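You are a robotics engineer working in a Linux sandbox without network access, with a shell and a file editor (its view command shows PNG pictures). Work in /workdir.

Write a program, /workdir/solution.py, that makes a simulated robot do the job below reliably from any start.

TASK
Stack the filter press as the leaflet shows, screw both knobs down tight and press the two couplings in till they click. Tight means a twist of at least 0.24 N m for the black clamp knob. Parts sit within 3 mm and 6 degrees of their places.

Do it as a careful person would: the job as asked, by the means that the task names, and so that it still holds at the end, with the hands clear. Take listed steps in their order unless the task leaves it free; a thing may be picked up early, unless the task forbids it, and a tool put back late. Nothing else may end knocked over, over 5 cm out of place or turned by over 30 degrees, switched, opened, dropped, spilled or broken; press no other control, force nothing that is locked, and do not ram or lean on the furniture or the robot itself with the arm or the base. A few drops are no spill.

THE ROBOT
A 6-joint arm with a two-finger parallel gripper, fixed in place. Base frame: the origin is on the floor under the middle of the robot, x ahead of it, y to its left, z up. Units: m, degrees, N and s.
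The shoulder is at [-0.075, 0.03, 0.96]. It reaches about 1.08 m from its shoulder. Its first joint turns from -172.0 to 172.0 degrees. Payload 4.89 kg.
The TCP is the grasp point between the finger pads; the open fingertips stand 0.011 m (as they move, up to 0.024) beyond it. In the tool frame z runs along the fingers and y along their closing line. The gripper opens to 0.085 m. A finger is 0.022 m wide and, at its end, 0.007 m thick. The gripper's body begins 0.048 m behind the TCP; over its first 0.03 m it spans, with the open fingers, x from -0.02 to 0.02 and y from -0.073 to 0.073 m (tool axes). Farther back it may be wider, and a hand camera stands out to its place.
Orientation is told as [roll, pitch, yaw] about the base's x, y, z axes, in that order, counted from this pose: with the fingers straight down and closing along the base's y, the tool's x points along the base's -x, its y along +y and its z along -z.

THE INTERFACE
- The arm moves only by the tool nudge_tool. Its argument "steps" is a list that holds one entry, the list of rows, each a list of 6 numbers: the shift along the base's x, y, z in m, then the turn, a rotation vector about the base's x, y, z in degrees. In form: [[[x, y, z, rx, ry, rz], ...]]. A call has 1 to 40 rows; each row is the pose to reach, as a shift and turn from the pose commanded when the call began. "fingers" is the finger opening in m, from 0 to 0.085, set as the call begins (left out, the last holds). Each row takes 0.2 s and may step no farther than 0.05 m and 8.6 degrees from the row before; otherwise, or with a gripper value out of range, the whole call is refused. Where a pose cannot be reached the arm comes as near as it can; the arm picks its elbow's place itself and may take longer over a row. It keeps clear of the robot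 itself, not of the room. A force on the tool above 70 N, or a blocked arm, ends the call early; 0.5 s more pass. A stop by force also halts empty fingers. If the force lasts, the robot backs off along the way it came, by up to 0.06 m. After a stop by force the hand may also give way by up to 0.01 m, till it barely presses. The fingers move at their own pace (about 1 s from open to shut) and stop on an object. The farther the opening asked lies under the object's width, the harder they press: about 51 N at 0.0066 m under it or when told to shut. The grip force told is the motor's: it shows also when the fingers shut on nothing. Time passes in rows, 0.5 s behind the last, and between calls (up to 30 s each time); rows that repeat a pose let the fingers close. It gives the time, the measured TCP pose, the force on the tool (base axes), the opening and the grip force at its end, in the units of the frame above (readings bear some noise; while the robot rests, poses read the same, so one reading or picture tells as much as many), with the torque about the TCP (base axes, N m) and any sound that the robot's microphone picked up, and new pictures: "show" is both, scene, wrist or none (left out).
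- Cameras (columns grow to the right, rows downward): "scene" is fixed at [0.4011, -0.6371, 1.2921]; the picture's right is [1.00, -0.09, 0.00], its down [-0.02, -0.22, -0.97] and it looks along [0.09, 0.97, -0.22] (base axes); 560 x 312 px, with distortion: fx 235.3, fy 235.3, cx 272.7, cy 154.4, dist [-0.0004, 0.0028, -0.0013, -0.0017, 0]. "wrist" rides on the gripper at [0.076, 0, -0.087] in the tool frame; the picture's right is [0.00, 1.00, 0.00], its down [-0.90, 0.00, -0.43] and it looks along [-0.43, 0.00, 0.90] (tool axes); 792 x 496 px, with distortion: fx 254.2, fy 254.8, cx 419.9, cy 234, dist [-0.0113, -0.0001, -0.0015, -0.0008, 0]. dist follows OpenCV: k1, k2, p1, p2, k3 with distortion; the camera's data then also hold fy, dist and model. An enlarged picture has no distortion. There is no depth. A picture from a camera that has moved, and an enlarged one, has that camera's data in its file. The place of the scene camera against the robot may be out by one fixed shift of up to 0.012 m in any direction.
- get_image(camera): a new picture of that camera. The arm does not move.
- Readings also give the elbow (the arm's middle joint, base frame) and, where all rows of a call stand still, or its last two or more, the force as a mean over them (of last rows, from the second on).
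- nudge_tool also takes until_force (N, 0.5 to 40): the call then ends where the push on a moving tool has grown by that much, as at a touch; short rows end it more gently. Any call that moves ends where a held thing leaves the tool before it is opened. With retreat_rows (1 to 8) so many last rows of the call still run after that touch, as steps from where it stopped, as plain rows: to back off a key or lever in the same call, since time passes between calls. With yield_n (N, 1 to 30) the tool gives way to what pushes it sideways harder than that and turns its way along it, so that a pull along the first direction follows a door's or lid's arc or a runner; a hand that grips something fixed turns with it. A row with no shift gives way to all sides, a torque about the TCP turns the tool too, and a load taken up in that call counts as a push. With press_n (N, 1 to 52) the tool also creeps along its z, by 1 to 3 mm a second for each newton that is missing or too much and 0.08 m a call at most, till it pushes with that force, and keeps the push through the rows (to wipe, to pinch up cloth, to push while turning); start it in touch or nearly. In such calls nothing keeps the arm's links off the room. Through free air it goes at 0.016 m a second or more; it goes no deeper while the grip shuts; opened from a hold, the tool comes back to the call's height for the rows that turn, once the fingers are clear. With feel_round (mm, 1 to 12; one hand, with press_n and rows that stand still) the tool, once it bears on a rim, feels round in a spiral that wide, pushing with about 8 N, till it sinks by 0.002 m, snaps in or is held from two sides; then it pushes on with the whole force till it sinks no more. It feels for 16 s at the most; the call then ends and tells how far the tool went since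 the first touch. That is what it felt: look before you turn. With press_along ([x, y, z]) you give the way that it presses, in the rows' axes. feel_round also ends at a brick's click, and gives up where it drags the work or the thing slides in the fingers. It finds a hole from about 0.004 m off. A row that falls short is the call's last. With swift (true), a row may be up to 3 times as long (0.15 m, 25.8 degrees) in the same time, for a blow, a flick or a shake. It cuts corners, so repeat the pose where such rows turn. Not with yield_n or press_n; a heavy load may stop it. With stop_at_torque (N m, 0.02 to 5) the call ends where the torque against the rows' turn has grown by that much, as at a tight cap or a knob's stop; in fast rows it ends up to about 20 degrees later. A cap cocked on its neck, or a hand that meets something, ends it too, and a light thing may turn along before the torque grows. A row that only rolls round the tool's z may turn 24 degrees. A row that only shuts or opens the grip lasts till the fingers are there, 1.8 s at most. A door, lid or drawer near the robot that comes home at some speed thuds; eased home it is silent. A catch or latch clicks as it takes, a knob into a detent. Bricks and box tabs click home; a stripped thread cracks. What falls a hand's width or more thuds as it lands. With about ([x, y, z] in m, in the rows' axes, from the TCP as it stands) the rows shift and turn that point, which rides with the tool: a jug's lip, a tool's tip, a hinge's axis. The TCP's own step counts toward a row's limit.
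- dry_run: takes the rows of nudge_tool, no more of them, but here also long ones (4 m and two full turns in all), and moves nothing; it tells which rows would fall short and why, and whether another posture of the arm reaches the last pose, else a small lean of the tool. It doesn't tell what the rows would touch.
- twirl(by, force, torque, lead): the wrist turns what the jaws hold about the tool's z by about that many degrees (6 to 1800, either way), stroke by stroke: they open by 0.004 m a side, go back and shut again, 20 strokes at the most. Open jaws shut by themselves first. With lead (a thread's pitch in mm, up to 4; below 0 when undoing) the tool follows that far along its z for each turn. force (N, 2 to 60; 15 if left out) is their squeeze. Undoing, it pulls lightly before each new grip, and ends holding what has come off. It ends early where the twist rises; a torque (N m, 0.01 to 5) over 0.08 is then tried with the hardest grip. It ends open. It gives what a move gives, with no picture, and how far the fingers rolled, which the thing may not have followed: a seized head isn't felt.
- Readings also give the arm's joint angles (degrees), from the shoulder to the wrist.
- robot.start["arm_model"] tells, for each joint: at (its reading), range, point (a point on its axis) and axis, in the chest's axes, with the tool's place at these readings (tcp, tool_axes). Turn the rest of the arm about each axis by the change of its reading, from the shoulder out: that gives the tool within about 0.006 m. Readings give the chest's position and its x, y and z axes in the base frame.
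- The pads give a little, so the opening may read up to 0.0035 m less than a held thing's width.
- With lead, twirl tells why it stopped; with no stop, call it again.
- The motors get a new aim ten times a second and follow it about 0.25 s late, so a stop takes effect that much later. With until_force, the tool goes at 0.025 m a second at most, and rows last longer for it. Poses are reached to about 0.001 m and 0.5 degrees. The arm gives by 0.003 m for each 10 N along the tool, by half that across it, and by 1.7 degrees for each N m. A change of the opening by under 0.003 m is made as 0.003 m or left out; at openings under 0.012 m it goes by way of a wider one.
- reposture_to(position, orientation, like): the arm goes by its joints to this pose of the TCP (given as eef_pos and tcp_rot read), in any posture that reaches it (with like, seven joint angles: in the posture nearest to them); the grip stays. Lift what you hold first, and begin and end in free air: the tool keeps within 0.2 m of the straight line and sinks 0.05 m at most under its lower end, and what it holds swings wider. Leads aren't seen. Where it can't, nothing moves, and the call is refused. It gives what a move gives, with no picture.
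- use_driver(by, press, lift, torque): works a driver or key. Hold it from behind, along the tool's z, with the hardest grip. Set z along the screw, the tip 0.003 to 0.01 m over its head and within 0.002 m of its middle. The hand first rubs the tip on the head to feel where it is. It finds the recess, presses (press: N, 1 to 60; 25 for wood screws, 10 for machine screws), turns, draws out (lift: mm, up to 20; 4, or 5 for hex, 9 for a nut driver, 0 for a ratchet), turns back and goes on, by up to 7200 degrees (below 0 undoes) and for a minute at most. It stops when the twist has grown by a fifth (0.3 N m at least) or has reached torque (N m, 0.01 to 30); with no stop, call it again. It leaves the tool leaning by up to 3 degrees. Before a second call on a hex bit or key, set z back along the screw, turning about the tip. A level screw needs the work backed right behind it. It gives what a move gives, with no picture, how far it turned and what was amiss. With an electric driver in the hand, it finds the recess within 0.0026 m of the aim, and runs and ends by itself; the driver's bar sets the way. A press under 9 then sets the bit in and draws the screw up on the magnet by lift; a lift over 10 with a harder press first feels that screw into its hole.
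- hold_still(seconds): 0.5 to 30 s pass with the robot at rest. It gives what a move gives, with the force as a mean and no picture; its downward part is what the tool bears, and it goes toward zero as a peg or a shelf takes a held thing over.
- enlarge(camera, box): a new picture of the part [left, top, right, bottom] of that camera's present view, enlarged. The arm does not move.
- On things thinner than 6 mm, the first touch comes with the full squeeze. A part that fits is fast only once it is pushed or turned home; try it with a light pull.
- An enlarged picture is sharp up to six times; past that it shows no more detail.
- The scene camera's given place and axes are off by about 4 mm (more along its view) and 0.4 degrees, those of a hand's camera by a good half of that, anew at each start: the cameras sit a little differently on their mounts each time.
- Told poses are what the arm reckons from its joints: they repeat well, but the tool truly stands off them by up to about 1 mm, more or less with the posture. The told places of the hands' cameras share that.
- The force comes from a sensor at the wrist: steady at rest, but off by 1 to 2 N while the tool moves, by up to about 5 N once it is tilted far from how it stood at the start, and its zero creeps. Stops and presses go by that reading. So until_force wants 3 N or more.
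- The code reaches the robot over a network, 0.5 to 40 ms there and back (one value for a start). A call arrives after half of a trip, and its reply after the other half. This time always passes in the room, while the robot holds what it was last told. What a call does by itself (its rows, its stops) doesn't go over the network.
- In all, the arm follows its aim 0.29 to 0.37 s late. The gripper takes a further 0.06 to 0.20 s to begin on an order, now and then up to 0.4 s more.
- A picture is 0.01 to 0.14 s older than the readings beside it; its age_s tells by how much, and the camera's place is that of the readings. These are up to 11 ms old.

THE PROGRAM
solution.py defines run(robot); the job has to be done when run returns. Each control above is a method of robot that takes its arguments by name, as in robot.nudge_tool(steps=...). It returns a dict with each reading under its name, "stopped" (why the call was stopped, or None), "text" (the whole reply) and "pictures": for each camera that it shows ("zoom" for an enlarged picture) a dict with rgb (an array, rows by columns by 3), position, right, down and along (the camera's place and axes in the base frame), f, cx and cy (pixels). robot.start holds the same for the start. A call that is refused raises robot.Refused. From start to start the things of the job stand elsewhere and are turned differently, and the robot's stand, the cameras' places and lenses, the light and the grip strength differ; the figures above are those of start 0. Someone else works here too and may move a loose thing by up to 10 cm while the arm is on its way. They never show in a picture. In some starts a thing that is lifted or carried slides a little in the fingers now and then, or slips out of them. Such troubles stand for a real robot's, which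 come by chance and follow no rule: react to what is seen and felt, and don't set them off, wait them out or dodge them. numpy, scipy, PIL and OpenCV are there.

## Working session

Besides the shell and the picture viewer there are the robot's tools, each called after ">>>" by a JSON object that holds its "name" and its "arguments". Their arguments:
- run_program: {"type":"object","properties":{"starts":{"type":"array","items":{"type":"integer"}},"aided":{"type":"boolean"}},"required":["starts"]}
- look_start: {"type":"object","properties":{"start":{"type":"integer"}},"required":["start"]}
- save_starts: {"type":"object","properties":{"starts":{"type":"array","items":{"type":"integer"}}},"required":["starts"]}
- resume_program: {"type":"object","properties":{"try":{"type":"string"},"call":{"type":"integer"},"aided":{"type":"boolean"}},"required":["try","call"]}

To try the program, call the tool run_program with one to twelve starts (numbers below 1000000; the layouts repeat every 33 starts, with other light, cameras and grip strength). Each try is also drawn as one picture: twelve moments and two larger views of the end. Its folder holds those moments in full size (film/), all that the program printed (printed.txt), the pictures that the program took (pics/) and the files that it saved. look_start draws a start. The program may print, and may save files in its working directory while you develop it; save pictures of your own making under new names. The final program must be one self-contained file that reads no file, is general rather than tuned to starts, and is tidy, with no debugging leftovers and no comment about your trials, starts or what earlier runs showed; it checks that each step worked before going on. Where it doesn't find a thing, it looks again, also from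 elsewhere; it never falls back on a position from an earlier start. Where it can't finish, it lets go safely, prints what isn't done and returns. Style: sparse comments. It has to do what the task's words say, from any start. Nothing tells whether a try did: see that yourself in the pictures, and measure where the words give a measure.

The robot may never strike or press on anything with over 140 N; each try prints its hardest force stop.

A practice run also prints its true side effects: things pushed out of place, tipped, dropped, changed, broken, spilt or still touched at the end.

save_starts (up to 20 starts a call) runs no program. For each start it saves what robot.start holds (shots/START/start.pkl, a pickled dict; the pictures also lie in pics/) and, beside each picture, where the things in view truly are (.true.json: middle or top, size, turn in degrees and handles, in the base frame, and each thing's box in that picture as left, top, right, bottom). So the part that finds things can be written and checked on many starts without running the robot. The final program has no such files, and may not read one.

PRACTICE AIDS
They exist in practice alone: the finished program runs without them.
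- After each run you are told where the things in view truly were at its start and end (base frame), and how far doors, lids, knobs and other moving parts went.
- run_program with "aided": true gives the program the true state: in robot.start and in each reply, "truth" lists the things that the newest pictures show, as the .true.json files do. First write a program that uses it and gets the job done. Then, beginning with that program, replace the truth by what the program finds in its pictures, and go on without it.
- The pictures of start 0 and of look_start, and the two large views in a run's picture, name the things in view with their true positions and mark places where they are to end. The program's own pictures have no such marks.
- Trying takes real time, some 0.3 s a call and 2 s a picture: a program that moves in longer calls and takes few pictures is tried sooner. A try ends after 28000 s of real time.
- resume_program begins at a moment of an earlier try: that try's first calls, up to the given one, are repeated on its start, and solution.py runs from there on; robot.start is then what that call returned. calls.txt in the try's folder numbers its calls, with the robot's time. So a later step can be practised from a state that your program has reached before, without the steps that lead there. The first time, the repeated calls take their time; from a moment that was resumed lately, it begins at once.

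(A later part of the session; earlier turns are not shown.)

>>> {"name": "run_program", "arguments": {"starts": [5,3,11,7,13,15,17,18,19,27,20,32], "aided": true}}

```text
start 5: the program ran to its end; ended at 1559 s after 768 calls; force stops 0; side effects: none; picture: runs/034_start5/film.png
truly, at the start (base frame, m): blue drain plate middle [0.52, 0.657, 0.745], turned -144.0 degrees; white filter pad middle [0.805, 0.402, 0.756], turned -45.0 degrees; yellow spacer frame middle [0.297, 0.651, 0.745], turned 89.0 degrees; blue drain plate middle [0.489, 0.416, 0.745], turned -72.0 degrees; black filter pad middle [0.868, 0.465, 0.756], turned -45.0 degrees; yellow spacer frame middle [0.412, 0.748, 0.745], turned -82.0 degrees; blue drain plate middle [0.462, 0.899, 0.745], turned 93.0 degrees; brown filter pad middle [0.741, 0.338, 0.756], turned -45.0 degrees; yellow spacer frame middle [0.387, 0.545, 0.745], turned 54.0 degrees; steel head plate middle [0.73, 0.171, 0.747], turned -100.0 degrees; white sleeve middle [0.729, 0.632, 0.751], turned -33.0 degrees; white sleeve middle [0.982, 0.468, 0.751], turned 142.0 degrees; black clamp knob middle [0.888, 0.333, 0.75], turned 115.0 degrees; black clamp knob middle [0.835, 0.278, 0.75], turned 74.0 degrees; red inlet coupling middle [0.606, 0.623, 0.748], turned -46.0 degrees; green outlet coupling middle [0.646, 0.371, 0.748], turned 157.0 degrees
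truly, at the end (base frame, m): white filter pad middle [0.695, 0.54, 0.788], turned -45.0 degrees; yellow spacer frame middle [0.695, 0.539, 0.819], turned -44.0 degrees; blue drain plate middle [0.696, 0.539, 0.805], turned 135.0 degrees; black filter pad middle [0.695, 0.539, 0.812], turned 135.0 degrees; yellow spacer frame middle [0.695, 0.539, 0.843], turned 135.0 degrees; blue drain plate middle [0.695, 0.54, 0.829], turned -45.0 degrees; brown filter pad middle [0.695, 0.539, 0.836], turned -45.0 degrees; yellow spacer frame middle [0.695, 0.539, 0.795], turned -45.0 degrees; steel head plate middle [0.695, 0.54, 0.855], turned 135.0 degrees; white sleeve middle [0.663, 0.572, 0.873], turned -23.0 degrees; white sleeve middle [0.727, 0.508, 0.873], turned 112.0 degrees; black clamp knob middle [0.663, 0.571, 0.894], turned 99.0 degrees; black clamp knob middle [0.727, 0.508, 0.894], turned 76.0 degrees; red inlet coupling middle [0.694, 0.539, 0.873], turned 120.0 degrees; green outlet coupling middle [0.653, 0.497, 0.784], turned 180.0 degrees; filter press base middle [0.686, 0.531, 0.817], turned -45.0 degrees
Trouble: the fingers missed the green coupling
Trouble: the red coupling is not in its place
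The filter press is assembled.

start 3: the program ran to its end; ended at 1399 s after 664 calls; force stops 1, the hardest at 70 N; side effects: none; picture: runs/034_start3/film.png
truly, at the start (base frame, m): blue drain plate middle [0.361, 0.61, 0.745], turned -169.0 degrees; white filter pad middle [0.732, 0.457, 0.756], turned -59.0 degrees; yellow spacer frame middle [0.28, 0.764, 0.745], turned -169.0 degrees; blue drain plate middle [0.459, 0.72, 0.745], turned 16.0 degrees; black filter pad middle [0.809, 0.504, 0.756], turned -59.0 degrees; yellow spacer frame middle [0.371, 0.844, 0.745], turned -39.0 degrees; blue drain plate middle [0.557, 0.78, 0.745], turned -46.0 degrees; brown filter pad middle [0.655, 0.411, 0.756], turned -59.0 degrees; yellow spacer frame middle [0.527, 0.904, 0.745], turned -140.0 degrees; steel head plate middle [0.446, 0.444, 0.747], turned -97.0 degrees; green outlet coupling middle [0.542, 0.367, 0.748], turned 103.0 degrees
truly, at the end (base frame, m): blue drain plate middle [0.625, 0.61, 0.805], turned -45.0 degrees; yellow spacer frame middle [0.624, 0.61, 0.795], turned 135.0 degrees; blue drain plate middle [0.624, 0.61, 0.781], turned -44.0 degrees; black filter pad middle [0.624, 0.61, 0.812], turned -45.0 degrees; yellow spacer frame middle [0.625, 0.61, 0.819], turned 135.0 degrees; blue drain plate middle [0.625, 0.611, 0.829], turned -45.0 degrees; brown filter pad middle [0.625, 0.61, 0.836], turned -45.0 degrees; yellow spacer frame middle [0.625, 0.61, 0.843], turned 135.0 degrees; steel head plate middle [0.624, 0.611, 0.855], turned 135.0 degrees; white sleeve middle [0.656, 0.578, 0.873], turned 62.0 degrees; white sleeve middle [0.593, 0.642, 0.873], turned 22.0 degrees; black clamp knob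 middle [0.592, 0.642, 0.894], turned -113.0 degrees; black clamp knob middle [0.656, 0.578, 0.894], turned 172.0 degrees; red inlet coupling middle [0.624, 0.611, 0.873], turned 62.0 degrees; green outlet coupling middle [0.582, 0.568, 0.783], turned -149.0 degrees; filter press base middle [0.615, 0.601, 0.817], turned -45.0 degrees
Trouble: stopped in row 7: the held thing left the tool; the commanded pose is now the measured one
Trouble: the fingers missed the blue plate
Trouble: stopped in row 14: the held thing left the tool; the commanded pose is now the measured one
The filter press is assembled.

start 11: the program ran to its end; ended at 1241 s after 601 calls; force stops 1, the hardest at 70 N; side effects: none; picture: runs/034_start11/film.png
truly, at the start (base frame, m): blue drain plate middle [0.461, 0.32, 0.745], turned -180.0 degrees; white filter pad middle [0.714, 0.356, 0.756], turned -47.0 degrees; yellow spacer frame middle [0.318, 0.492, 0.745], turned 132.0 degrees; blue drain plate middle [0.409, 0.626, 0.745], turned 34.0 degrees; black filter pad middle [0.78, 0.417, 0.756], turned -47.0 degrees; yellow spacer frame middle [0.206, 0.77, 0.745], turned 122.0 degrees; blue drain plate middle [0.536, 0.676, 0.745], turned -44.0 degrees; brown filter pad middle [0.648, 0.294, 0.756], turned -47.0 degrees; yellow spacer frame middle [0.388, 0.832, 0.745], turned -146.0 degrees; steel head plate middle [0.831, 0.277, 0.747], turned -3.0 degrees; white sleeve middle [0.66, 0.576, 0.751], turned 107.0 degrees; white sleeve middle [0.934, 0.443, 0.751], turned 13.0 degrees; black clamp knob middle [0.507, 0.161, 0.75], turned -19.0 degrees; black clamp knob middle [1.044, 0.409, 0.75], turned 156.0 degrees; red inlet coupling middle [0.356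, 0.55, 0.748], turned 31.0 degrees; green outlet coupling middle [0.413, 0.452, 0.748], turned -35.0 degrees
truly, at the end (base frame, m): blue drain plate middle [0.589, 0.504, 0.829], turned 135.0 degrees; yellow spacer frame middle [0.589, 0.504, 0.843], turned -45.0 degrees; blue drain plate middle [0.588, 0.504, 0.781], turned -45.0 degrees; black filter pad middle [0.589, 0.504, 0.812], turned -45.0 degrees; yellow spacer frame middle [0.589, 0.504, 0.819], turned -45.0 degrees; blue drain plate middle [0.589, 0.504, 0.805], turned -45.0 degrees; brown filter pad middle [0.589, 0.504, 0.836], turned -45.0 degrees; yellow spacer frame middle [0.588, 0.504, 0.795], turned 135.0 degrees; steel head plate middle [0.588, 0.504, 0.855], turned -45.0 degrees; white sleeve middle [0.557, 0.536, 0.873], turned -109.0 degrees; white sleeve middle [0.62, 0.472, 0.873], turned 43.0 degrees; black clamp knob middle [0.557, 0.536, 0.894], turned -21.0 degrees; black clamp knob middle [0.621, 0.472, 0.894], turned 139.0 degrees; red inlet coupling middle [0.589, 0.504, 0.873], turned -149.0 degrees; green outlet coupling middle [0.546, 0.462, 0.783], turned -150.0 degrees; filter press base middle [0.58, 0.495, 0.817], turned -45.0 degrees
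Trouble: the head plate is not where it was
The filter press is assembled.

start 7: the program ran to its end; ended at 1336 s after 638 calls; force stops 1, the hardest at 80 N; side effects: none; picture: runs/034_start7/film.png
truly, at the start (base frame, m): blue drain plate middle [0.512, 0.053, 0.745], turned 18.0 degrees; white filter pad middle [0.69, -0.293, 0.756], turned -88.0 degrees; yellow spacer frame middle [0.583, 0.32, 0.745], turned -108.0 degrees; blue drain plate middle [0.687, 0.064, 0.745], turned 110.0 degrees; black filter pad middle [0.779, -0.29, 0.756], turned -88.0 degrees; yellow spacer frame middle [0.699, 0.236, 0.745], turned -89.0 degrees; blue drain plate middle [0.819, 0.027, 0.745], turned -87.0 degrees; brown filter pad middle [0.6, -0.296, 0.756], turned -88.0 degrees; yellow spacer frame middle [0.896, 0.169, 0.745], turned -43.0 degrees; steel head plate middle [0.886, -0.441, 0.747], turned 52.0 degrees; white sleeve middle [0.477, -0.174, 0.751], turned 91.0 degrees; white sleeve middle [0.557, -0.422, 0.751], turned -118.0 degrees; black clamp knob middle [0.403, -0.309, 0.75], turned -6.0 degrees; black clamp knob middle [0.661, -0.425, 0.75], turned 153.0 degrees; red inlet coupling middle [0.51, -0.018, 0.748], turned -91.0 degrees; green outlet coupling middle [0.523, -0.111, 0.748], turned -119.0 degrees
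truly, at the end (base frame, m): blue drain plate middle [0.723, -0.11, 0.805], turned -90.0 degrees; white filter pad middle [0.723, -0.11, 0.788], turned -90.0 degrees; yellow spacer frame middle [0.723, -0.11, 0.819], turned 89.0 degrees; blue drain plate middle [0.723, -0.11, 0.781], turned 90.0 degrees; black filter pad middle [0.723, -0.11, 0.812], turned -90.0 degrees; yellow spacer frame middle [0.723, -0.11, 0.842], turned 90.0 degrees; blue drain plate middle [0.723, -0.11, 0.829], turned -90.0 degrees; brown filter pad middle [0.723, -0.11, 0.836], turned -91.0 degrees; yellow spacer frame middle [0.723, -0.11, 0.795], turned -90.0 degrees; steel head plate middle [0.723, -0.11, 0.854], turned 90.0 degrees; white sleeve middle [0.723, -0.064, 0.872], turned 131.0 degrees; white sleeve middle [0.723, -0.155, 0.873], turned -61.0 degrees; black clamp knob middle [0.723, -0.155, 0.894], turned -20.0 degrees; black clamp knob middle [0.723, -0.065, 0.894], turned 51.0 degrees; red inlet coupling middle [0.723, -0.11, 0.872], turned 165.0 degrees; green outlet coupling middle [0.663, -0.11, 0.783], turned 166.0 degrees
Trouble: the knob is not in its place
The filter press is assembled.

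start 13: the program ran to its end; ended at 1290 s after 584 calls; force stops 0; side effects: none; picture: runs/034_start13/film.png
truly, at the start (base frame, m): blue drain plate middle [0.374, 0.597, 0.745], turned 15.0 degrees; white filter pad middle [0.676, 0.377, 0.756], turned -45.0 degrees; yellow spacer frame middle [0.178, 0.726, 0.745], turned 133.0 degrees; blue drain plate middle [0.271, 0.491, 0.745], turned 109.0 degrees; black filter pad middle [0.74, 0.44, 0.756], turned -45.0 degrees; yellow spacer frame middle [0.272, 0.839, 0.745], turned -86.0 degrees; blue drain plate middle [0.596, 0.657, 0.745], turned 136.0 degrees; brown filter pad middle [0.612, 0.314, 0.756], turned -45.0 degrees; yellow spacer frame middle [0.477, 0.832, 0.745], turned -150.0 degrees; steel head plate middle [0.581, 0.154, 0.747], turned 24.0 degrees; white sleeve middle [0.665, 0.084, 0.751], turned 146.0 degrees; white sleeve middle [0.654, 0.225, 0.751], turned -66.0 degrees; black clamp knob middle [0.885, 0.358, 0.75], turned 170.0 degrees; black clamp knob middle [0.467, 0.308, 0.75], turned -79.0 degrees; red inlet coupling middle [0.51, 0.367, 0.748], turned 58.0 degrees; green outlet coupling middle [0.374, 0.736, 0.748], turned 46.0 degrees
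truly, at the end (base frame, m): blue drain plate middle [0.554, 0.54, 0.781], turned -45.0 degrees; white filter pad middle [0.554, 0.539, 0.788], turned -46.0 degrees; yellow spacer frame middle [0.553, 0.54, 0.795], turned -45.0 degrees; blue drain plate middle [0.554, 0.54, 0.805], turned 135.0 degrees; black filter pad middle [0.554, 0.54, 0.812], turned 135.0 degrees; yellow spacer frame middle [0.276, 0.925, 0.745], turned -89.0 degrees; blue drain plate middle [0.461, 0.58, 0.757], turned 133.0 degrees; brown filter pad middle [0.612, 0.314, 0.756], turned -45.0 degrees; yellow spacer frame middle [0.554, 0.54, 0.819], turned -45.0 degrees; steel head plate middle [0.581, 0.154, 0.747], turned 24.0 degrees; white sleeve middle [0.665, 0.084, 0.751], turned 146.0 degrees; white sleeve middle [0.654, 0.225, 0.751], turned -66.0 degrees; black clamp knob middle [0.885, 0.358, 0.75], turned 170.0 degrees; black clamp knob middle [0.467, 0.308, 0.75], turned -79.0 degrees; red inlet coupling middle [0.51, 0.367, 0.748], turned 58.0 degrees; filter press base middle [0.545, 0.531, 0.817], turned -45.0 degrees
Trouble: injected drop
Trouble: the fingers missed the yellow frame
Trouble: stopped in row 6: the held thing left the tool; the commanded pose is now the measured one
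Trouble: injected drop
Trouble: the black pad is not where it was
Trouble: injected drop
Trouble: stopped in row 7: the held thing left the tool; the commanded pose is now the measured one
Trouble: stopped in row 4: the held thing left the tool; the commanded pose is now the measured one
Trouble: stopped in row 20: the held thing left the tool; the commanded pose is now the measured one
Trouble: injected drop
Trouble: the blue plate is not where it was
Trouble: the blue plate is not where it was
Trouble: the press is not where it was
Trouble: the blue plate is not where it was
Not fitted: blue plate, brown pad, yellow frame, head plate, sleeve, sleeve, knob, knob, green coupling, red coupling

start 15: the program ran to its end; ended at 698 s after 331 calls; force stops 0; side effects: none; picture: runs/034_start15/film.png
truly, at the start (base frame, m): blue drain plate middle [0.347, 0.388, 0.745], turned -26.0 degrees; white filter pad middle [0.68, 0.287, 0.756], turned -43.0 degrees; yellow spacer frame middle [0.218, 0.44, 0.745], turned -123.0 degrees; blue drain plate middle [0.385, 0.521, 0.745], turned -32.0 degrees; black filter pad middle [0.741, 0.353, 0.756], turned -43.0 degrees; yellow spacer frame middle [0.277, 0.675, 0.745], turned 129.0 degrees; blue drain plate middle [0.489, 0.594, 0.745], turned -29.0 degrees; brown filter pad middle [0.618, 0.221, 0.756], turned -43.0 degrees; yellow spacer frame middle [0.376, 0.819, 0.745], turned 8.0 degrees; steel head plate middle [0.689, 0.107, 0.747], turned -167.0 degrees; white sleeve middle [0.893, 0.258, 0.751], turned 123.0 degrees; white sleeve middle [0.861, 0.175, 0.751], turned -114.0 degrees; black clamp knob middle [0.464, 0.256, 0.75], turned 80.0 degrees; black clamp knob middle [0.69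, 0.473, 0.75], turned -90.0 degrees; red inlet coupling middle [0.558, 0.281, 0.748], turned 138.0 degrees; green outlet coupling middle [0.453, 0.337, 0.748], turned -153.0 degrees
truly, at the end (base frame, m): blue drain plate middle [0.359, 0.406, 0.745], turned -52.0 degrees; yellow spacer frame middle [0.589, 0.433, 0.795], turned 135.0 degrees; blue drain plate middle [0.589, 0.434, 0.805], turned -45.0 degrees; black filter pad middle [0.724, 0.332, 0.753], turned -41.0 degrees; yellow spacer frame middle [0.277, 0.675, 0.745], turned 129.0 degrees; blue drain plate middle [0.589, 0.433, 0.781], turned -45.0 degrees; brown filter pad middle [0.618, 0.221, 0.756], turned -43.0 degrees; yellow spacer frame middle [0.376, 0.819, 0.745], turned 8.0 degrees; steel head plate middle [0.689, 0.107, 0.747], turned -167.0 degrees; white sleeve middle [0.893, 0.258, 0.751], turned 123.0 degrees; white sleeve middle [0.861, 0.175, 0.751], turned -114.0 degrees; black clamp knob middle [0.464, 0.256, 0.75], turned 80.0 degrees; black clamp knob middle [0.69, 0.473, 0.75], turned -90.0 degrees; red inlet coupling middle [0.558, 0.281, 0.748], turned 138.0 degrees; green outlet coupling middle [0.453, 0.337, 0.748], turned -153.0 degrees; pad rest middle [0.68, 0.287, 0.747], turned -43.0 degrees
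Trouble: injected drop
Trouble: injected drop
Trouble: the black pad is not where it was
Trouble: the black pad is not where it was
Trouble: the black pad is not where it was
Trouble: the black pad is not where it was
Trouble: the fingers missed the black pad
Trouble: the black pad is not where it was
Not fitted: black pad, yellow frame, blue plate, brown pad, yellow frame, head plate, sleeve, sleeve, knob, knob, green coupling, red coupling

start 17: the program ran to its end; ended at 41 s after 32 calls; force stops 0; side effects: none; picture: runs/034_start17/film.png
truly, at the start (base frame, m): blue drain plate middle [0.825, -0.356, 0.745], turned -67.0 degrees; white filter pad middle [0.365, -0.568, 0.756], turned -127.0 degrees; yellow spacer frame middle [0.736, -0.237, 0.745], turned 76.0 degrees; blue drain plate middle [0.696, -0.363, 0.745], turned 137.0 degrees; black filter pad middle [0.437, -0.622, 0.756], turned -127.0 degrees; yellow spacer frame middle [0.46, -0.127, 0.745], turned -135.0 degrees; blue drain plate middle [0.549, -0.245, 0.745], turned -149.0 degrees; brown filter pad middle [0.293, -0.514, 0.756], turned -127.0 degrees; yellow spacer frame middle [0.99, -0.359, 0.745], turned -25.0 degrees; steel head plate middle [0.303, -0.703, 0.747], turned -116.0 degrees; white sleeve middle [0.418, -0.747, 0.751], turned 51.0 degrees; white sleeve middle [0.202, -0.547, 0.751], turned 66.0 degrees; black clamp knob middle [0.38, -0.809, 0.75], turned 131.0 degrees; black clamp knob middle [0.459, -0.791, 0.75], turned 69.0 degrees; red inlet coupling middle [0.61, -0.558, 0.748], turned -150.0 degrees; green outlet coupling middle [0.274, -0.397, 0.748], turned 158.0 degrees
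truly, at the end (base frame, m): blue drain plate middle [0.825, -0.356, 0.745], turned -67.0 degrees; white filter pad middle [0.365, -0.568, 0.756], turned -127.0 degrees; yellow spacer frame middle [0.736, -0.237, 0.745], turned 76.0 degrees; blue drain plate middle [0.696, -0.363, 0.745], turned 137.0 degrees; black filter pad middle [0.437, -0.622, 0.756], turned -127.0 degrees; yellow spacer frame middle [0.46, -0.127, 0.745], turned -135.0 degrees; blue drain plate middle [0.549, -0.245, 0.745], turned -149.0 degrees; brown filter pad middle [0.293, -0.514, 0.756], turned -127.0 degrees; yellow spacer frame middle [0.99, -0.359, 0.745], turned -25.0 degrees; steel head plate middle [0.303, -0.703, 0.747], turned -116.0 degrees; white sleeve middle [0.418, -0.747, 0.751], turned 51.0 degrees; white sleeve middle [0.202, -0.547, 0.751], turned 66.0 degrees; black clamp knob middle [0.38, -0.809, 0.75], turned 131.0 degrees; black clamp knob middle [0.459, -0.791, 0.75], turned 69.0 degrees; red inlet coupling middle [0.61, -0.558, 0.748], turned -150.0 degrees; green outlet coupling middle [0.274, -0.397, 0.748], turned 158.0 degrees
Trouble: a pose was out of reach
Trouble: a pose was out of reach
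Trouble: a pose was out of reach
Trouble: a pose was out of reach
Trouble: a pose was out of reach
Trouble: a pose was out of reach
Trouble: a pose was out of reach
Not fitted: blue plate, white pad, yellow frame, blue plate, black pad, yellow frame, blue plate, brown pad, yellow frame, head plate, sleeve, sleeve, knob, knob, green coupling, red coupling

start 18: the program ran to its end; ended at 136 s after 67 calls; force stops 7, the hardest at 119 N; side effects: none; picture: runs/034_start18/film.png
truly, at the start (base frame, m): blue drain plate middle [0.543, 0.062, 0.745], turned 67.0 degrees; white filter pad middle [0.722, -0.295, 0.756], turned -93.0 degrees; yellow spacer frame middle [0.533, 0.269, 0.745], turned -115.0 degrees; blue drain plate middle [0.499, -0.119, 0.745], turned -80.0 degrees; black filter pad middle [0.812, -0.3, 0.756], turned -93.0 degrees; yellow spacer frame middle [0.704, 0.23, 0.745], turned -109.0 degrees; blue drain plate middle [0.751, 0.061, 0.745], turned 124.0 degrees; brown filter pad middle [0.632, -0.291, 0.756], turned -93.0 degrees; yellow spacer frame middle [0.934, 0.177, 0.745], turned -9.0 degrees; steel head plate middle [0.589, -0.431, 0.747], turned -68.0 degrees; white sleeve middle [0.887, -0.359, 0.751], turned 5.0 degrees; white sleeve middle [0.754, -0.402, 0.751], turned -123.0 degrees; black clamp knob middle [0.817, -0.406, 0.75], turned -87.0 degrees; black clamp knob middle [0.898, -0.495, 0.75], turned 108.0 degrees; red inlet coupling middle [0.518, -0.239, 0.748], turned 172.0 degrees; coupling block middle [0.598, -0.11, 0.749], turned -90.0 degrees
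truly, at the end (base frame, m): blue drain plate middle [0.543, 0.062, 0.745], turned 67.0 degrees; white filter pad middle [0.722, -0.295, 0.756], turned -93.0 degrees; yellow spacer frame middle [0.533, 0.269, 0.745], turned -115.0 degrees; blue drain plate middle [0.499, -0.119, 0.745], turned -80.0 degrees; black filter pad middle [0.812, -0.3, 0.756], turned -93.0 degrees; yellow spacer frame middle [0.704, 0.23, 0.745], turned -109.0 degrees; blue drain plate middle [0.751, 0.061, 0.745], turned 124.0 degrees; brown filter pad middle [0.632, -0.291, 0.756], turned -93.0 degrees; yellow spacer frame middle [0.934, 0.177, 0.745], turned -9.0 degrees; steel head plate middle [0.589, -0.431, 0.747], turned -68.0 degrees; white sleeve middle [0.887, -0.359, 0.751], turned 5.0 degrees; white sleeve middle [0.754, -0.402, 0.751], turned -123.0 degrees; black clamp knob middle [0.817, -0.406, 0.75], turned -87.0 degrees; black clamp knob middle [0.898, -0.495, 0.75], turned 108.0 degrees; red inlet coupling middle [0.518, -0.239, 0.748], turned 172.0 degrees; green outlet coupling middle [0.826, -0.098, 0.748], turned -62.0 degrees
Trouble: stopped in row 15: the force on the tool passed its limit at 88 N (the readings are from after the stop); the commanded pose is now the measured one
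Trouble: stopped in row 15: the force on the tool passed its limit at 117 N (the readings are from after the stop); the commanded pose is now the measured one
Trouble: stopped in row 15: the force on the tool passed its limit at 100 N (the readings are from after the stop); the commanded pose is now the measured one
Trouble: stopped in row 15: the force on the tool passed its limit at 119 N (the readings are from after the stop); the commanded pose is now the measured one
Trouble: stopped in row 14: the force on the tool passed its limit at 70 N (the readings are from after the stop); the commanded pose is now the measured one
Trouble: stopped in row 14: the force on the tool passed its limit at 70 N (the readings are from after the stop); the commanded pose is now the measured one
Trouble: stopped in row 15: the force on the tool passed its limit at 108 N (the readings are from after the stop); the commanded pose is now the measured one
Not fitted: blue plate, white pad, yellow frame, blue plate, black pad, yellow frame, blue plate, brown pad, yellow frame, head plate, sleeve, sleeve, knob, knob, green coupling, red coupling

start 19: the program ran to its end; ended at 136 s after 67 calls; force stops 7, the hardest at 112 N; side effects: none; picture: runs/034_start19/film.png
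truly, at the start (base frame, m): blue drain plate middle [0.821, 0.081, 0.745], turned -173.0 degrees; white filter pad middle [0.866, -0.287, 0.756], turned -85.0 degrees; yellow spacer frame middle [0.619, -0.039, 0.745], turned 106.0 degrees; blue drain plate middle [0.662, 0.252, 0.745], turned 82.0 degrees; black filter pad middle [0.955, -0.279, 0.756], turned -85.0 degrees; yellow spacer frame middle [0.791, 0.261, 0.745], turned -151.0 degrees; blue drain plate middle [0.931, 0.054, 0.745], turned -83.0 degrees; brown filter pad middle [0.776, -0.295, 0.756], turned -85.0 degrees; yellow spacer frame middle [0.986, 0.187, 0.745], turned -19.0 degrees; steel head plate middle [0.629, -0.447, 0.747], turned 163.0 degrees; white sleeve middle [1.02, -0.422, 0.751], turned 103.0 degrees; white sleeve middle [0.849, -0.432, 0.751], turned -105.0 degrees; black clamp knob middle [0.793, -0.425, 0.75], turned 168.0 degrees; black clamp knob middle [0.92, -0.448, 0.75], turned 6.0 degrees; red inlet coupling middle [0.77, -0.19, 0.748], turned -127.0 degrees; green outlet coupling middle [0.68, -0.368, 0.748], turned 80.0 degrees
truly, at the end (base frame, m): blue drain plate middle [0.821, 0.081, 0.745], turned -173.0 degrees; white filter pad middle [0.866, -0.287, 0.756], turned -85.0 degrees; yellow spacer frame middle [0.619, -0.039, 0.745], turned 106.0 degrees; blue drain plate middle [0.662, 0.252, 0.745], turned 82.0 degrees; black filter pad middle [0.955, -0.279, 0.756], turned -85.0 degrees; yellow spacer frame middle [0.791, 0.261, 0.745], turned -151.0 degrees; blue drain plate middle [0.931, 0.054, 0.745], turned -83.0 degrees; brown filter pad middle [0.776, -0.295, 0.756], turned -85.0 degrees; yellow spacer frame middle [0.986, 0.187, 0.745], turned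 -19.0 degrees; steel head plate middle [0.629, -0.447, 0.747], turned 163.0 degrees; white sleeve middle [1.02, -0.422, 0.751], turned 103.0 degrees; white sleeve middle [0.849, -0.432, 0.751], turned -105.0 degrees; black clamp knob middle [0.793, -0.425, 0.75], turned 168.0 degrees; black clamp knob middle [0.92, -0.448, 0.75], turned 6.0 degrees; red inlet coupling middle [0.77, -0.19, 0.748], turned -127.0 degrees; green outlet coupling middle [0.68, -0.368, 0.748], turned 80.0 degrees
Trouble: stopped in row 14: the force on the tool passed its limit at 88 N (the readings are from after the stop); the commanded pose is now the measured one
Trouble: stopped in row 14: the force on the tool passed its limit at 87 N (the readings are from after the stop); the commanded pose is now the measured one
Trouble: stopped in row 14: the force on the tool passed its limit at 112 N (the readings are from after the stop); the commanded pose is now the measured one
Trouble: stopped in row 14: the force on the tool passed its limit at 88 N (the readings are from after the stop); the commanded pose is now the measured one
Trouble: stopped in row 14: the force on the tool passed its limit at 111 N (the readings are from after the stop); the commanded pose is now the measured one
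Trouble: stopped in row 14: the force on the tool passed its limit at 86 N (the readings are from after the stop); the commanded pose is now the measured one
Trouble: stopped in row 14: the force on the tool passed its limit at 96 N (the readings are from after the stop); the commanded pose is now the measured one
Not fitted: blue plate, white pad, yellow frame, blue plate, black pad, yellow frame, blue plate, brown pad, yellow frame, head plate, sleeve, sleeve, knob, knob, green coupling, red coupling

start 27: the program ran to its end; ended at 1081 s after 597 calls; force stops 0; side effects: none; picture: runs/034_start27/film.png
truly, at the start (base frame, m): blue drain plate middle [0.387, 0.41, 0.745], turned -138.0 degrees; white filter pad middle [0.746, 0.412, 0.756], turned -40.0 degrees; yellow spacer frame middle [0.26, 0.592, 0.745], turned -68.0 degrees; blue drain plate middle [0.524, 0.903, 0.745], turned 127.0 degrees; black filter pad middle [0.804, 0.481, 0.756], turned -40.0 degrees; yellow spacer frame middle [0.416, 0.695, 0.745], turned 134.0 degrees; blue drain plate middle [0.539, 0.684, 0.745], turned -42.0 degrees; brown filter pad middle [0.688, 0.343, 0.756], turned -40.0 degrees; yellow spacer frame middle [0.432, 0.85, 0.745], turned -60.0 degrees; steel head plate middle [0.538, 0.295, 0.747], turned 29.0 degrees; white sleeve middle [0.757, 0.265, 0.751], turned 174.0 degrees; white sleeve middle [0.693, 0.21, 0.751], turned 28.0 degrees; black clamp knob middle [0.951, 0.51, 0.75], turned -30.0 degrees; black clamp knob middle [0.789, 0.22, 0.75], turned 149.0 degrees; red inlet coupling middle [0.469, 0.584, 0.748], turned -176.0 degrees; green outlet coupling middle [0.498, 0.408, 0.748], turned -106.0 degrees
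truly, at the end (base frame, m): blue drain plate middle [0.624, 0.539, 0.781], turned -45.0 degrees; white filter pad middle [0.625, 0.539, 0.788], turned -45.0 degrees; yellow spacer frame middle [0.625, 0.539, 0.818], turned 135.0 degrees; blue drain plate middle [0.624, 0.539, 0.828], turned -45.0 degrees; black filter pad middle [0.624, 0.54, 0.811], turned -46.0 degrees; yellow spacer frame middle [0.625, 0.54, 0.795], turned -45.0 degrees; blue drain plate middle [0.625, 0.539, 0.805], turned -45.0 degrees; brown filter pad middle [0.625, 0.539, 0.835], turned -45.0 degrees; yellow spacer frame middle [0.625, 0.539, 0.842], turned 135.0 degrees; steel head plate middle [0.625, 0.54, 0.854], turned -45.0 degrees; white sleeve middle [0.593, 0.571, 0.872], turned -107.0 degrees; white sleeve middle [0.662, 0.275, 0.748], turned 47.0 degrees; black clamp knob middle [0.951, 0.51, 0.75], turned -30.0 degrees; black clamp knob middle [0.789, 0.22, 0.75], turned 149.0 degrees; red inlet coupling middle [0.469, 0.584, 0.748], turned -176.0 degrees; green outlet coupling middle [0.498, 0.408, 0.748], turned -106.0 degrees
Trouble: stopped in row 4: the held thing left the tool; the commanded pose is now the measured one
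Trouble: stopped in row 4: the held thing left the tool; the commanded pose is now the measured one
Trouble: injected drop
Trouble: the sleeve is not where it was
Trouble: no sleeve is in sight and within reach
Trouble: the sleeve is out of reach
Trouble: the sleeve is not where it was
Trouble: the sleeve is not where it was
Trouble: the sleeve is not where it was
Trouble: the sleeve is not where it was
Not fitted: sleeve, knob, knob, green coupling, red coupling

start 20: the program ran to its end; ended at 1202 s after 551 calls; force stops 0; side effects: none; picture: runs/034_start20/film.png
truly, at the start (base frame, m): blue drain plate middle [0.437, 0.578, 0.745], turned 135.0 degrees; white filter pad middle [0.795, 0.368, 0.756], turned -38.0 degrees; yellow spacer frame middle [0.287, 0.551, 0.745], turned -99.0 degrees; blue drain plate middle [0.526, 0.612, 0.745], turned -47.0 degrees; black filter pad middle [0.85, 0.439, 0.756], turned -38.0 degrees; yellow spacer frame middle [0.321, 0.722, 0.745], turned 154.0 degrees; blue drain plate middle [0.564, 0.711, 0.745], turned -43.0 degrees; brown filter pad middle [0.74, 0.296, 0.756], turned -38.0 degrees; yellow spacer frame middle [0.537, 0.871, 0.745], turned -29.0 degrees; steel head plate middle [0.636, 0.192, 0.747], turned 73.0 degrees; white sleeve middle [0.678, 0.099, 0.751], turned -89.0 degrees; black clamp knob middle [0.794, 0.189, 0.75], turned -48.0 degrees; black clamp knob middle [0.957, 0.347, 0.75], turned -103.0 degrees; red inlet coupling middle [0.445, 0.446, 0.748], turned -129.0 degrees; green outlet coupling middle [0.454, 0.709, 0.748], turned -152.0 degrees
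truly, at the end (base frame, m): blue drain plate middle [0.66, 0.504, 0.805], turned -45.0 degrees; yellow spacer frame middle [0.617, 0.451, 0.762], turned 134.0 degrees; blue drain plate middle [0.66, 0.504, 0.828], turned 134.0 degrees; yellow spacer frame middle [0.66, 0.504, 0.795], turned 135.0 degrees; blue drain plate middle [0.66, 0.504, 0.781], turned -45.0 degrees; brown filter pad middle [0.66, 0.505, 0.835], turned -45.0 degrees; yellow spacer frame middle [0.659, 0.504, 0.818], turned 135.0 degrees; steel head plate middle [0.636, 0.192, 0.747], turned 73.0 degrees; white sleeve middle [0.89, 0.25, 0.751], turned 48.0 degrees; white sleeve middle [0.678, 0.099, 0.751], turned -89.0 degrees; black clamp knob middle [0.794, 0.189, 0.75], turned -48.0 degrees; black clamp knob middle [0.957, 0.347, 0.75], turned -103.0 degrees; red inlet coupling middle [0.445, 0.446, 0.748], turned -129.0 degrees; green outlet coupling middle [0.454, 0.709, 0.748], turned -152.0 degrees; filter press base middle [0.651, 0.495, 0.817], turned -45.0 degrees; coupling block middle [0.571, 0.415, 0.749], turned -46.0 degrees
Trouble: the yellow frame is not where it was
Trouble: stopped in row 14: the held thing left the tool; the commanded pose is now the measured one
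Trouble: stopped in row 10: the held thing left the tool; the commanded pose is now the measured one
Trouble: stopped in row 10: the held thing left the tool; the commanded pose is now the measured one
Trouble: stopped in row 5: the held thing left the tool; the commanded pose is now the measured one
Trouble: no yellow frame is in sight and within reach
Trouble: the yellow frame is not where it was
Trouble: the yellow frame is not where it was
Trouble: the yellow frame is not where it was
Trouble: the yellow frame is not where it was
Trouble: the yellow frame is not where it was
Trouble: the yellow frame is not where it was
Not fitted: yellow frame, head plate, sleeve, sleeve, knob, knob, green coupling, red coupling

start 32: the program ran to its end; ended at 1291 s after 664 calls; force stops 0; side effects: none; picture: runs/034_start32/film.png
truly, at the start (base frame, m): blue drain plate middle [0.401, 0.464, 0.745], turned -53.0 degrees; white filter pad middle [0.734, 0.26, 0.756], turned -45.0 degrees; yellow spacer frame middle [0.267, 0.302, 0.745], turned -74.0 degrees; blue drain plate middle [0.481, 0.517, 0.745], turned -59.0 degrees; black filter pad middle [0.798, 0.324, 0.756], turned -45.0 degrees; yellow spacer frame middle [0.284, 0.688, 0.745], turned 69.0 degrees; blue drain plate middle [0.547, 0.576, 0.745], turned -45.0 degrees; brown filter pad middle [0.67, 0.197, 0.756], turned -45.0 degrees; yellow spacer frame middle [0.528, 0.78, 0.745], turned 135.0 degrees; steel head plate middle [0.841, 0.195, 0.747], turned 45.0 degrees; white sleeve middle [0.613, 0.265, 0.751], turned 155.0 degrees; white sleeve middle [0.718, 0.093, 0.751], turned 43.0 degrees; black clamp knob middle [1.004, 0.279, 0.75], turned -81.0 degrees; black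 clamp knob middle [0.858, 0.096, 0.75], turned 170.0 degrees; red inlet coupling middle [0.442, 0.341, 0.748], turned 152.0 degrees; green outlet coupling middle [0.483, 0.244, 0.748], turned 21.0 degrees
truly, at the end (base frame, m): blue drain plate middle [0.625, 0.398, 0.781], turned 135.0 degrees; yellow spacer frame middle [0.625, 0.398, 0.818], turned -45.0 degrees; blue drain plate middle [0.625, 0.398, 0.805], turned 135.0 degrees; black filter pad middle [0.625, 0.398, 0.811], turned 135.0 degrees; yellow spacer frame middle [0.625, 0.398, 0.795], turned -45.0 degrees; blue drain plate middle [0.625, 0.399, 0.828], turned -45.0 degrees; brown filter pad middle [0.624, 0.398, 0.835], turned -45.0 degrees; yellow spacer frame middle [0.624, 0.398, 0.842], turned -45.0 degrees; steel head plate middle [0.625, 0.398, 0.854], turned -45.0 degrees; white sleeve middle [0.593, 0.43, 0.872], turned 178.0 degrees; white sleeve middle [0.701, 0.311, 0.748], turned -73.0 degrees; black clamp knob middle [1.004, 0.279, 0.75], turned -81.0 degrees; black clamp knob middle [0.858, 0.096, 0.75], turned 170.0 degrees; red inlet coupling middle [0.442, 0.341, 0.748], turned 152.0 degrees; green outlet coupling middle [0.483, 0.244, 0.748], turned 21.0 degrees; leaflet middle [0.788, 0.553, 0.873], turned -48.0 degrees
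Trouble: stopped in row 8: the held thing left the tool; the commanded pose is now the measured one
Trouble: the yellow frame is not where it was
Trouble: stopped in row 5: the held thing left the tool; the commanded pose is now the measured one
Trouble: stopped in row 6: the held thing left the tool; the commanded pose is now the measured one
Trouble: stopped in row 6: the held thing left the tool; the commanded pose is now the measured one
Trouble: injected drop
Trouble: no sleeve is in sight and within reach
Trouble: no sleeve is in sight and within reach
Trouble: the sleeve is out of reach
Trouble: no sleeve is in sight and within reach
Trouble: the sleeve is not where it was
Trouble: the sleeve is out of reach
Trouble: no sleeve is in sight and within reach
Not fitted: sleeve, knob, knob, green coupling, red coupling
```

```bash
cd /workdir; cat src/d_arm.py; sed -n 1,45p runs/034_start18/calls.txt | cut -c1-260
```

```text
# ---------------------------------------------------------------- the arm

WIDE_OPEN = 0.085


def box_skin(low, high, step):
    axes = [np.linspace(a, b, int(np.ceil(abs(b - a) / step)) + 1) for a, b in zip(low, high)]
    points = np.stack(np.meshgrid(*axes, indexing='ij'), -1).reshape(-1, 3)
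    return points[((points == low) | (points == high)).any(1)]


@lru_cache(maxsize=None)
def hand_cloud(opening):
    """Points on the hand in tool axes; opening in whole mm."""
    side, tip = opening / 2, fingertip(opening * MM) / MM
    half = np.r_[box_skin((-11, side, tip - 7), (11, side + 7.5, tip), 4),
                 box_skin((-11, side, tip - 40), (11, side + 14, tip - 7), 5),
                 box_skin((-20, side, -60), (20, side + 33, tip - 40), 7),
                 box_skin((-21, 0, -102), (21, 64 + opening / 7, -50), 7)]
    barrel = [spots(circle(41, corners=36), z) / MM for z in range(-210, -99, 10)]
    camera = box_skin((38, -18, -125), (103, 18, -78), 7)
    counterweight = box_skin((-57, -22, -122), (-28, 22, -81), 7)
    return np.vstack([half, half * [1, -1, 1], camera, counterweight, *barrel]) * MM


BOWL = np.vstack([spots(circle(50 * np.sin(a), corners=n), -50 * np.cos(a))
                  for a, n in ((0, 1), (0.45, 6), (0.9, 12), (1.45, 16))])


class Arm:
    LOW = np.array([-165, -11, 9, -60, 15, -172]) * DEG
    HIGH = np.array([165, 108, 154, 265, 165, 172]) * DEG

    def __init__(self, robot):
        model = robot.start['arm_model']
        point, axis = np.array(model['point']), np.array(model['axis'])
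        self.robot, self.reply = robot, robot.start
        self.hub = np.array(robot.start['chest position']) + point[0]
        self.upper = norm(np.cross(point[3] - point[1], axis[1]))
        self.fore = norm(np.cross(point[4] - point[3], axis[1]))
        self.side = (point[5] - point[0]) @ axis[1]
        self.wrist = abs((point[6] - point[5]) @ axis[5])
        self.hand = (model['tcp'] - point[5]) @ axis[6]
        self.aim = self.pose
        picture = robot.start['pictures']['wrist']
        axes = Rotation.from_matrix(np.c_[picture['right'], picture['down'], picture['along']])
        self.mount = inv(self.pose) @ frame(picture['position'], axes.as_rotvec())

    @property
    def pose(self):
        turn = Rotation.from_euler('xyz', self.reply['tcp_rot'], degrees=True).as_rotvec()
        return frame(self.reply['eef_pos'], turn) @ np.diag([-1.0, 1, -1, 1])

    @property
    def opening(self):
        return self.reply['opening']

    @property
    def force(self):
        return np.array(self.reply['ft_force'])

    @property
    def clicked(self):
        return any(line.startswith('heard') and ('snap' in line or 'click' in line)
                   for line in self.reply['text'].splitlines())

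    def joints(self, pose):
        x, y, z, position = pose[:3].T
        w = position - self.hand * z - self.hub
        swing = bearing(w) - np.arcsin(min(1, self.side / norm(w[:2])))
        out, across = heading(swing), heading(swing + np.pi / 2)
        link = np.cross(z, across)
        link /= norm(link) + 1e-12
        v = w - self.wrist * link
        bend = ((v @ out) ** 2 + v[2] ** 2 - self.upper ** 2 - self.fore ** 2)
        elbow = np.arccos(np.clip(bend / (2 * self.upper * self.fore), -1, 1))
        shoulder = np.arctan2(v @ out, v[2]) - np.arctan2(self.fore * np.sin(elbow),
                                                          self.upper + self.fore * np.cos(elbow))
        return np.array([swing, shoulder, elbow, shoulder + elbow + np.arctan2(link[2], link @ out),
                         np.arccos(z @ across), np.arctan2(link @ y, -link @ x)])

    def reaches(self, pose):
        joints = self.joints(pose)
        return (joints > self.LOW).all() and (joints < self.HIGH).all()

    def links(self, joints):
        """The tool's pose and points along the forearm and wrist."""
        out, across = heading(joints[0]), heading(joints[0] + np.pi / 2)
        pitches = np.cumsum([joints[1], joints[2], np.pi / 2 - joints[3]])
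        upper, fore, link = (np.sin(a) * out + np.cos(a) * UP for a in pitches)
        z = np.cos(joints[4]) * across + np.sin(joints[4]) * np.cross(across, link)
        x = frame(turn=joints[5] * z)[:3, :3] @ -link
        first = self.hub + self.upper * upper + self.fore * fore
        second = first + self.side * across
        third = second + self.wrist * link
        pose = np.eye(4)
        pose[:3] = np.c_[x, np.cross(z, x), z, third + self.hand * z]
        spans = [(first - 0.25 * fore, first, 14), (first - 0.02 * across, second, 9),
                 (second - 0.02 * link, third, 7), (third - 0.02 * z, third + 0.04 * z, 4)]
        return pose, np.vstack([np.linspace(*span) for span in spans])

    def body(self, pose, opening):
        bones = self.links(self.joints(pose))[1]
        return np.r_[apply(pose, hand_cloud(round(opening / MM))),
                     (bones[:, None] + BOWL).reshape(-1, 3)]

    def sweep(self, start, goal, step=0.04):
        """The poses passed when every joint turns evenly."""
        a, b = self.joints(start), self.joints(goal)
        count = int(norm(goal[:3, 3] - start[:3, 3]) / step + np.abs(b - a).max() / (12 * DEG)) + 1
        while True:
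            poses = [self.links(q)[0] for q in np.linspace(a, b, count + 1)]
            worst = max(max(norm(q[:3, 3] - p[:3, 3]) / step, norm(turn_between(p, q)) / (7.5 * DEG))
                        for p, q in zip(poses, poses[1:]))
            if worst <= 1:
                return poses[1:]
            count = int(count * worst) + 1

    def send(self, poses, **options):
        """Moves through the poses; tells whether a touch that was asked for ended the move."""
        poses = list(poses) + poses[-1:]
        while poses:
            turns = [turn_between(self.aim, pose) / DEG for pose in poses[:40]]
            count = next((i for i, turn in enumerate(turns) if norm(turn) > 160), len(turns))
            rows = [[*(pose[:3, 3] - self.aim[:3, 3]).tolist(), *turn.tolist()]
                    for pose, turn in zip(poses[:count], turns)]
            self.reply = self.robot.nudge_tool(steps=[rows], **options)
            self.aim, poses = poses[count - 1], poses[count:]
            stopped = self.reply['stopped']
            short = 'out of reach' in self.reply['text']
            if stopped or short or 'press_n' in options:
                self.aim = self.pose
            felt = stopped and 'feel_round' in options and 'left the tool' not in stopped
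            if felt or stopped and 'as much as was asked' in stopped:
                return True
            if stopped or short:
                raise Trouble(stopped or 'a pose was out of reach')
        return False

    def follow(self, stations):
        poses = []
        for start, goal in zip([self.aim] + stations, stations):
            if not np.allclose(start, goal):
                poses += self.sweep(start, goal) + [goal]
        self.send(poses or [self.aim])

    def line(self, goal, step=0.03, **options):
        shift, turn = goal[:3, 3] - self.aim[:3, 3], turn_between(self.aim, goal)
        count = int(max(norm(shift) / step, norm(turn) / (7.5 * DEG))) + 1
        parts = np.arange(1, count + 1) / count
        return self.send([nudged(self.aim, t * shift, t * turn) for t in parts], **options)

    def rise(self, height, step=0.03, **options):
        return self.line(nudged(self.aim, height * UP), step, **options)

    def steer(self, goal, step=0.03, **options):
        """Goes to goal, making up for how far the tool stands off its aim."""
        pose = self.pose
        aim = nudged(self.aim, goal[:3, 3] - pose[:3, 3], turn_between(pose, goal))
        return self.line(aim, step, **options)

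    def fingers(self, opening):
        self.send([self.aim] * 3, fingers=float(opening))

    def look(self):
        picture = self.robot.get_image(camera='wrist')['pictures']['wrist']
        return View(picture, self.pose, self.opening, self.mount)

    def zoom(self, view, points):
        """An enlarged picture of these points, or the view itself if that gains little."""
        pixels = np.clip(view.project(points), 0, view.size)
        scale = max(1 / 5.5, 1.15 * (np.ptp(pixels, axis=0) / view.size).max())
        if scale > 0.8:
            return view
        middle, size = (pixels.min(0) + pixels.max(0)) / 2, scale * view.size
        corner = np.clip(middle - size / 2, 0, view.size - size)
        box = np.round(np.r_[corner, corner + size]).astype(int).tolist()
        picture = self.robot.enlarge(camera='wrist', box=box)['pictures']['zoom']
        zoom = View(picture, self.pose, self.opening, self.mount)
        zoom.load, zoom.tone = view.load, view.tone
        return zoom


1 1.7 s nudge_tool
2 3.2 s nudge_tool
3 4.2 s nudge_tool
4 7.7 s nudge_tool
5 7.7 s get_image
6 12.6 s nudge_tool
7 12.6 s get_image
8 12.7 s enlarge
9 16.2 s nudge_tool
10 17.9 s nudge_tool
11 19.6 s nudge_tool
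12 20.6 s nudge_tool
13 27.5 s nudge_tool
14 27.5 s get_image
15 31.7 s nudge_tool
16 31.8 s get_image
17 31.8 s enlarge
18 35.8 s nudge_tool
19 37.4 s nudge_tool
20 39.3 s nudge_tool
21 40.4 s nudge_tool
22 46.8 s nudge_tool
23 46.9 s get_image
24 51.0 s nudge_tool
25 51.0 s get_image
26 51.0 s enlarge
27 55.0 s nudge_tool
28 56.7 s nudge_tool
29 58.5 s nudge_tool
30 59.6 s nudge_tool
31 66.1 s nudge_tool
32 66.1 s get_image
33 70.3 s nudge_tool
34 70.3 s get_image
35 70.3 s enlarge
36 74.3 s nudge_tool
37 76.0 s nudge_tool
38 77.8 s nudge_tool
39 78.9 s nudge_tool
40 85.4 s nudge_tool
41 85.4 s get_image
42 89.6 s nudge_tool
43 89.6 s get_image
44 89.6 s enlarge
45 92.9 s nudge_tool
```

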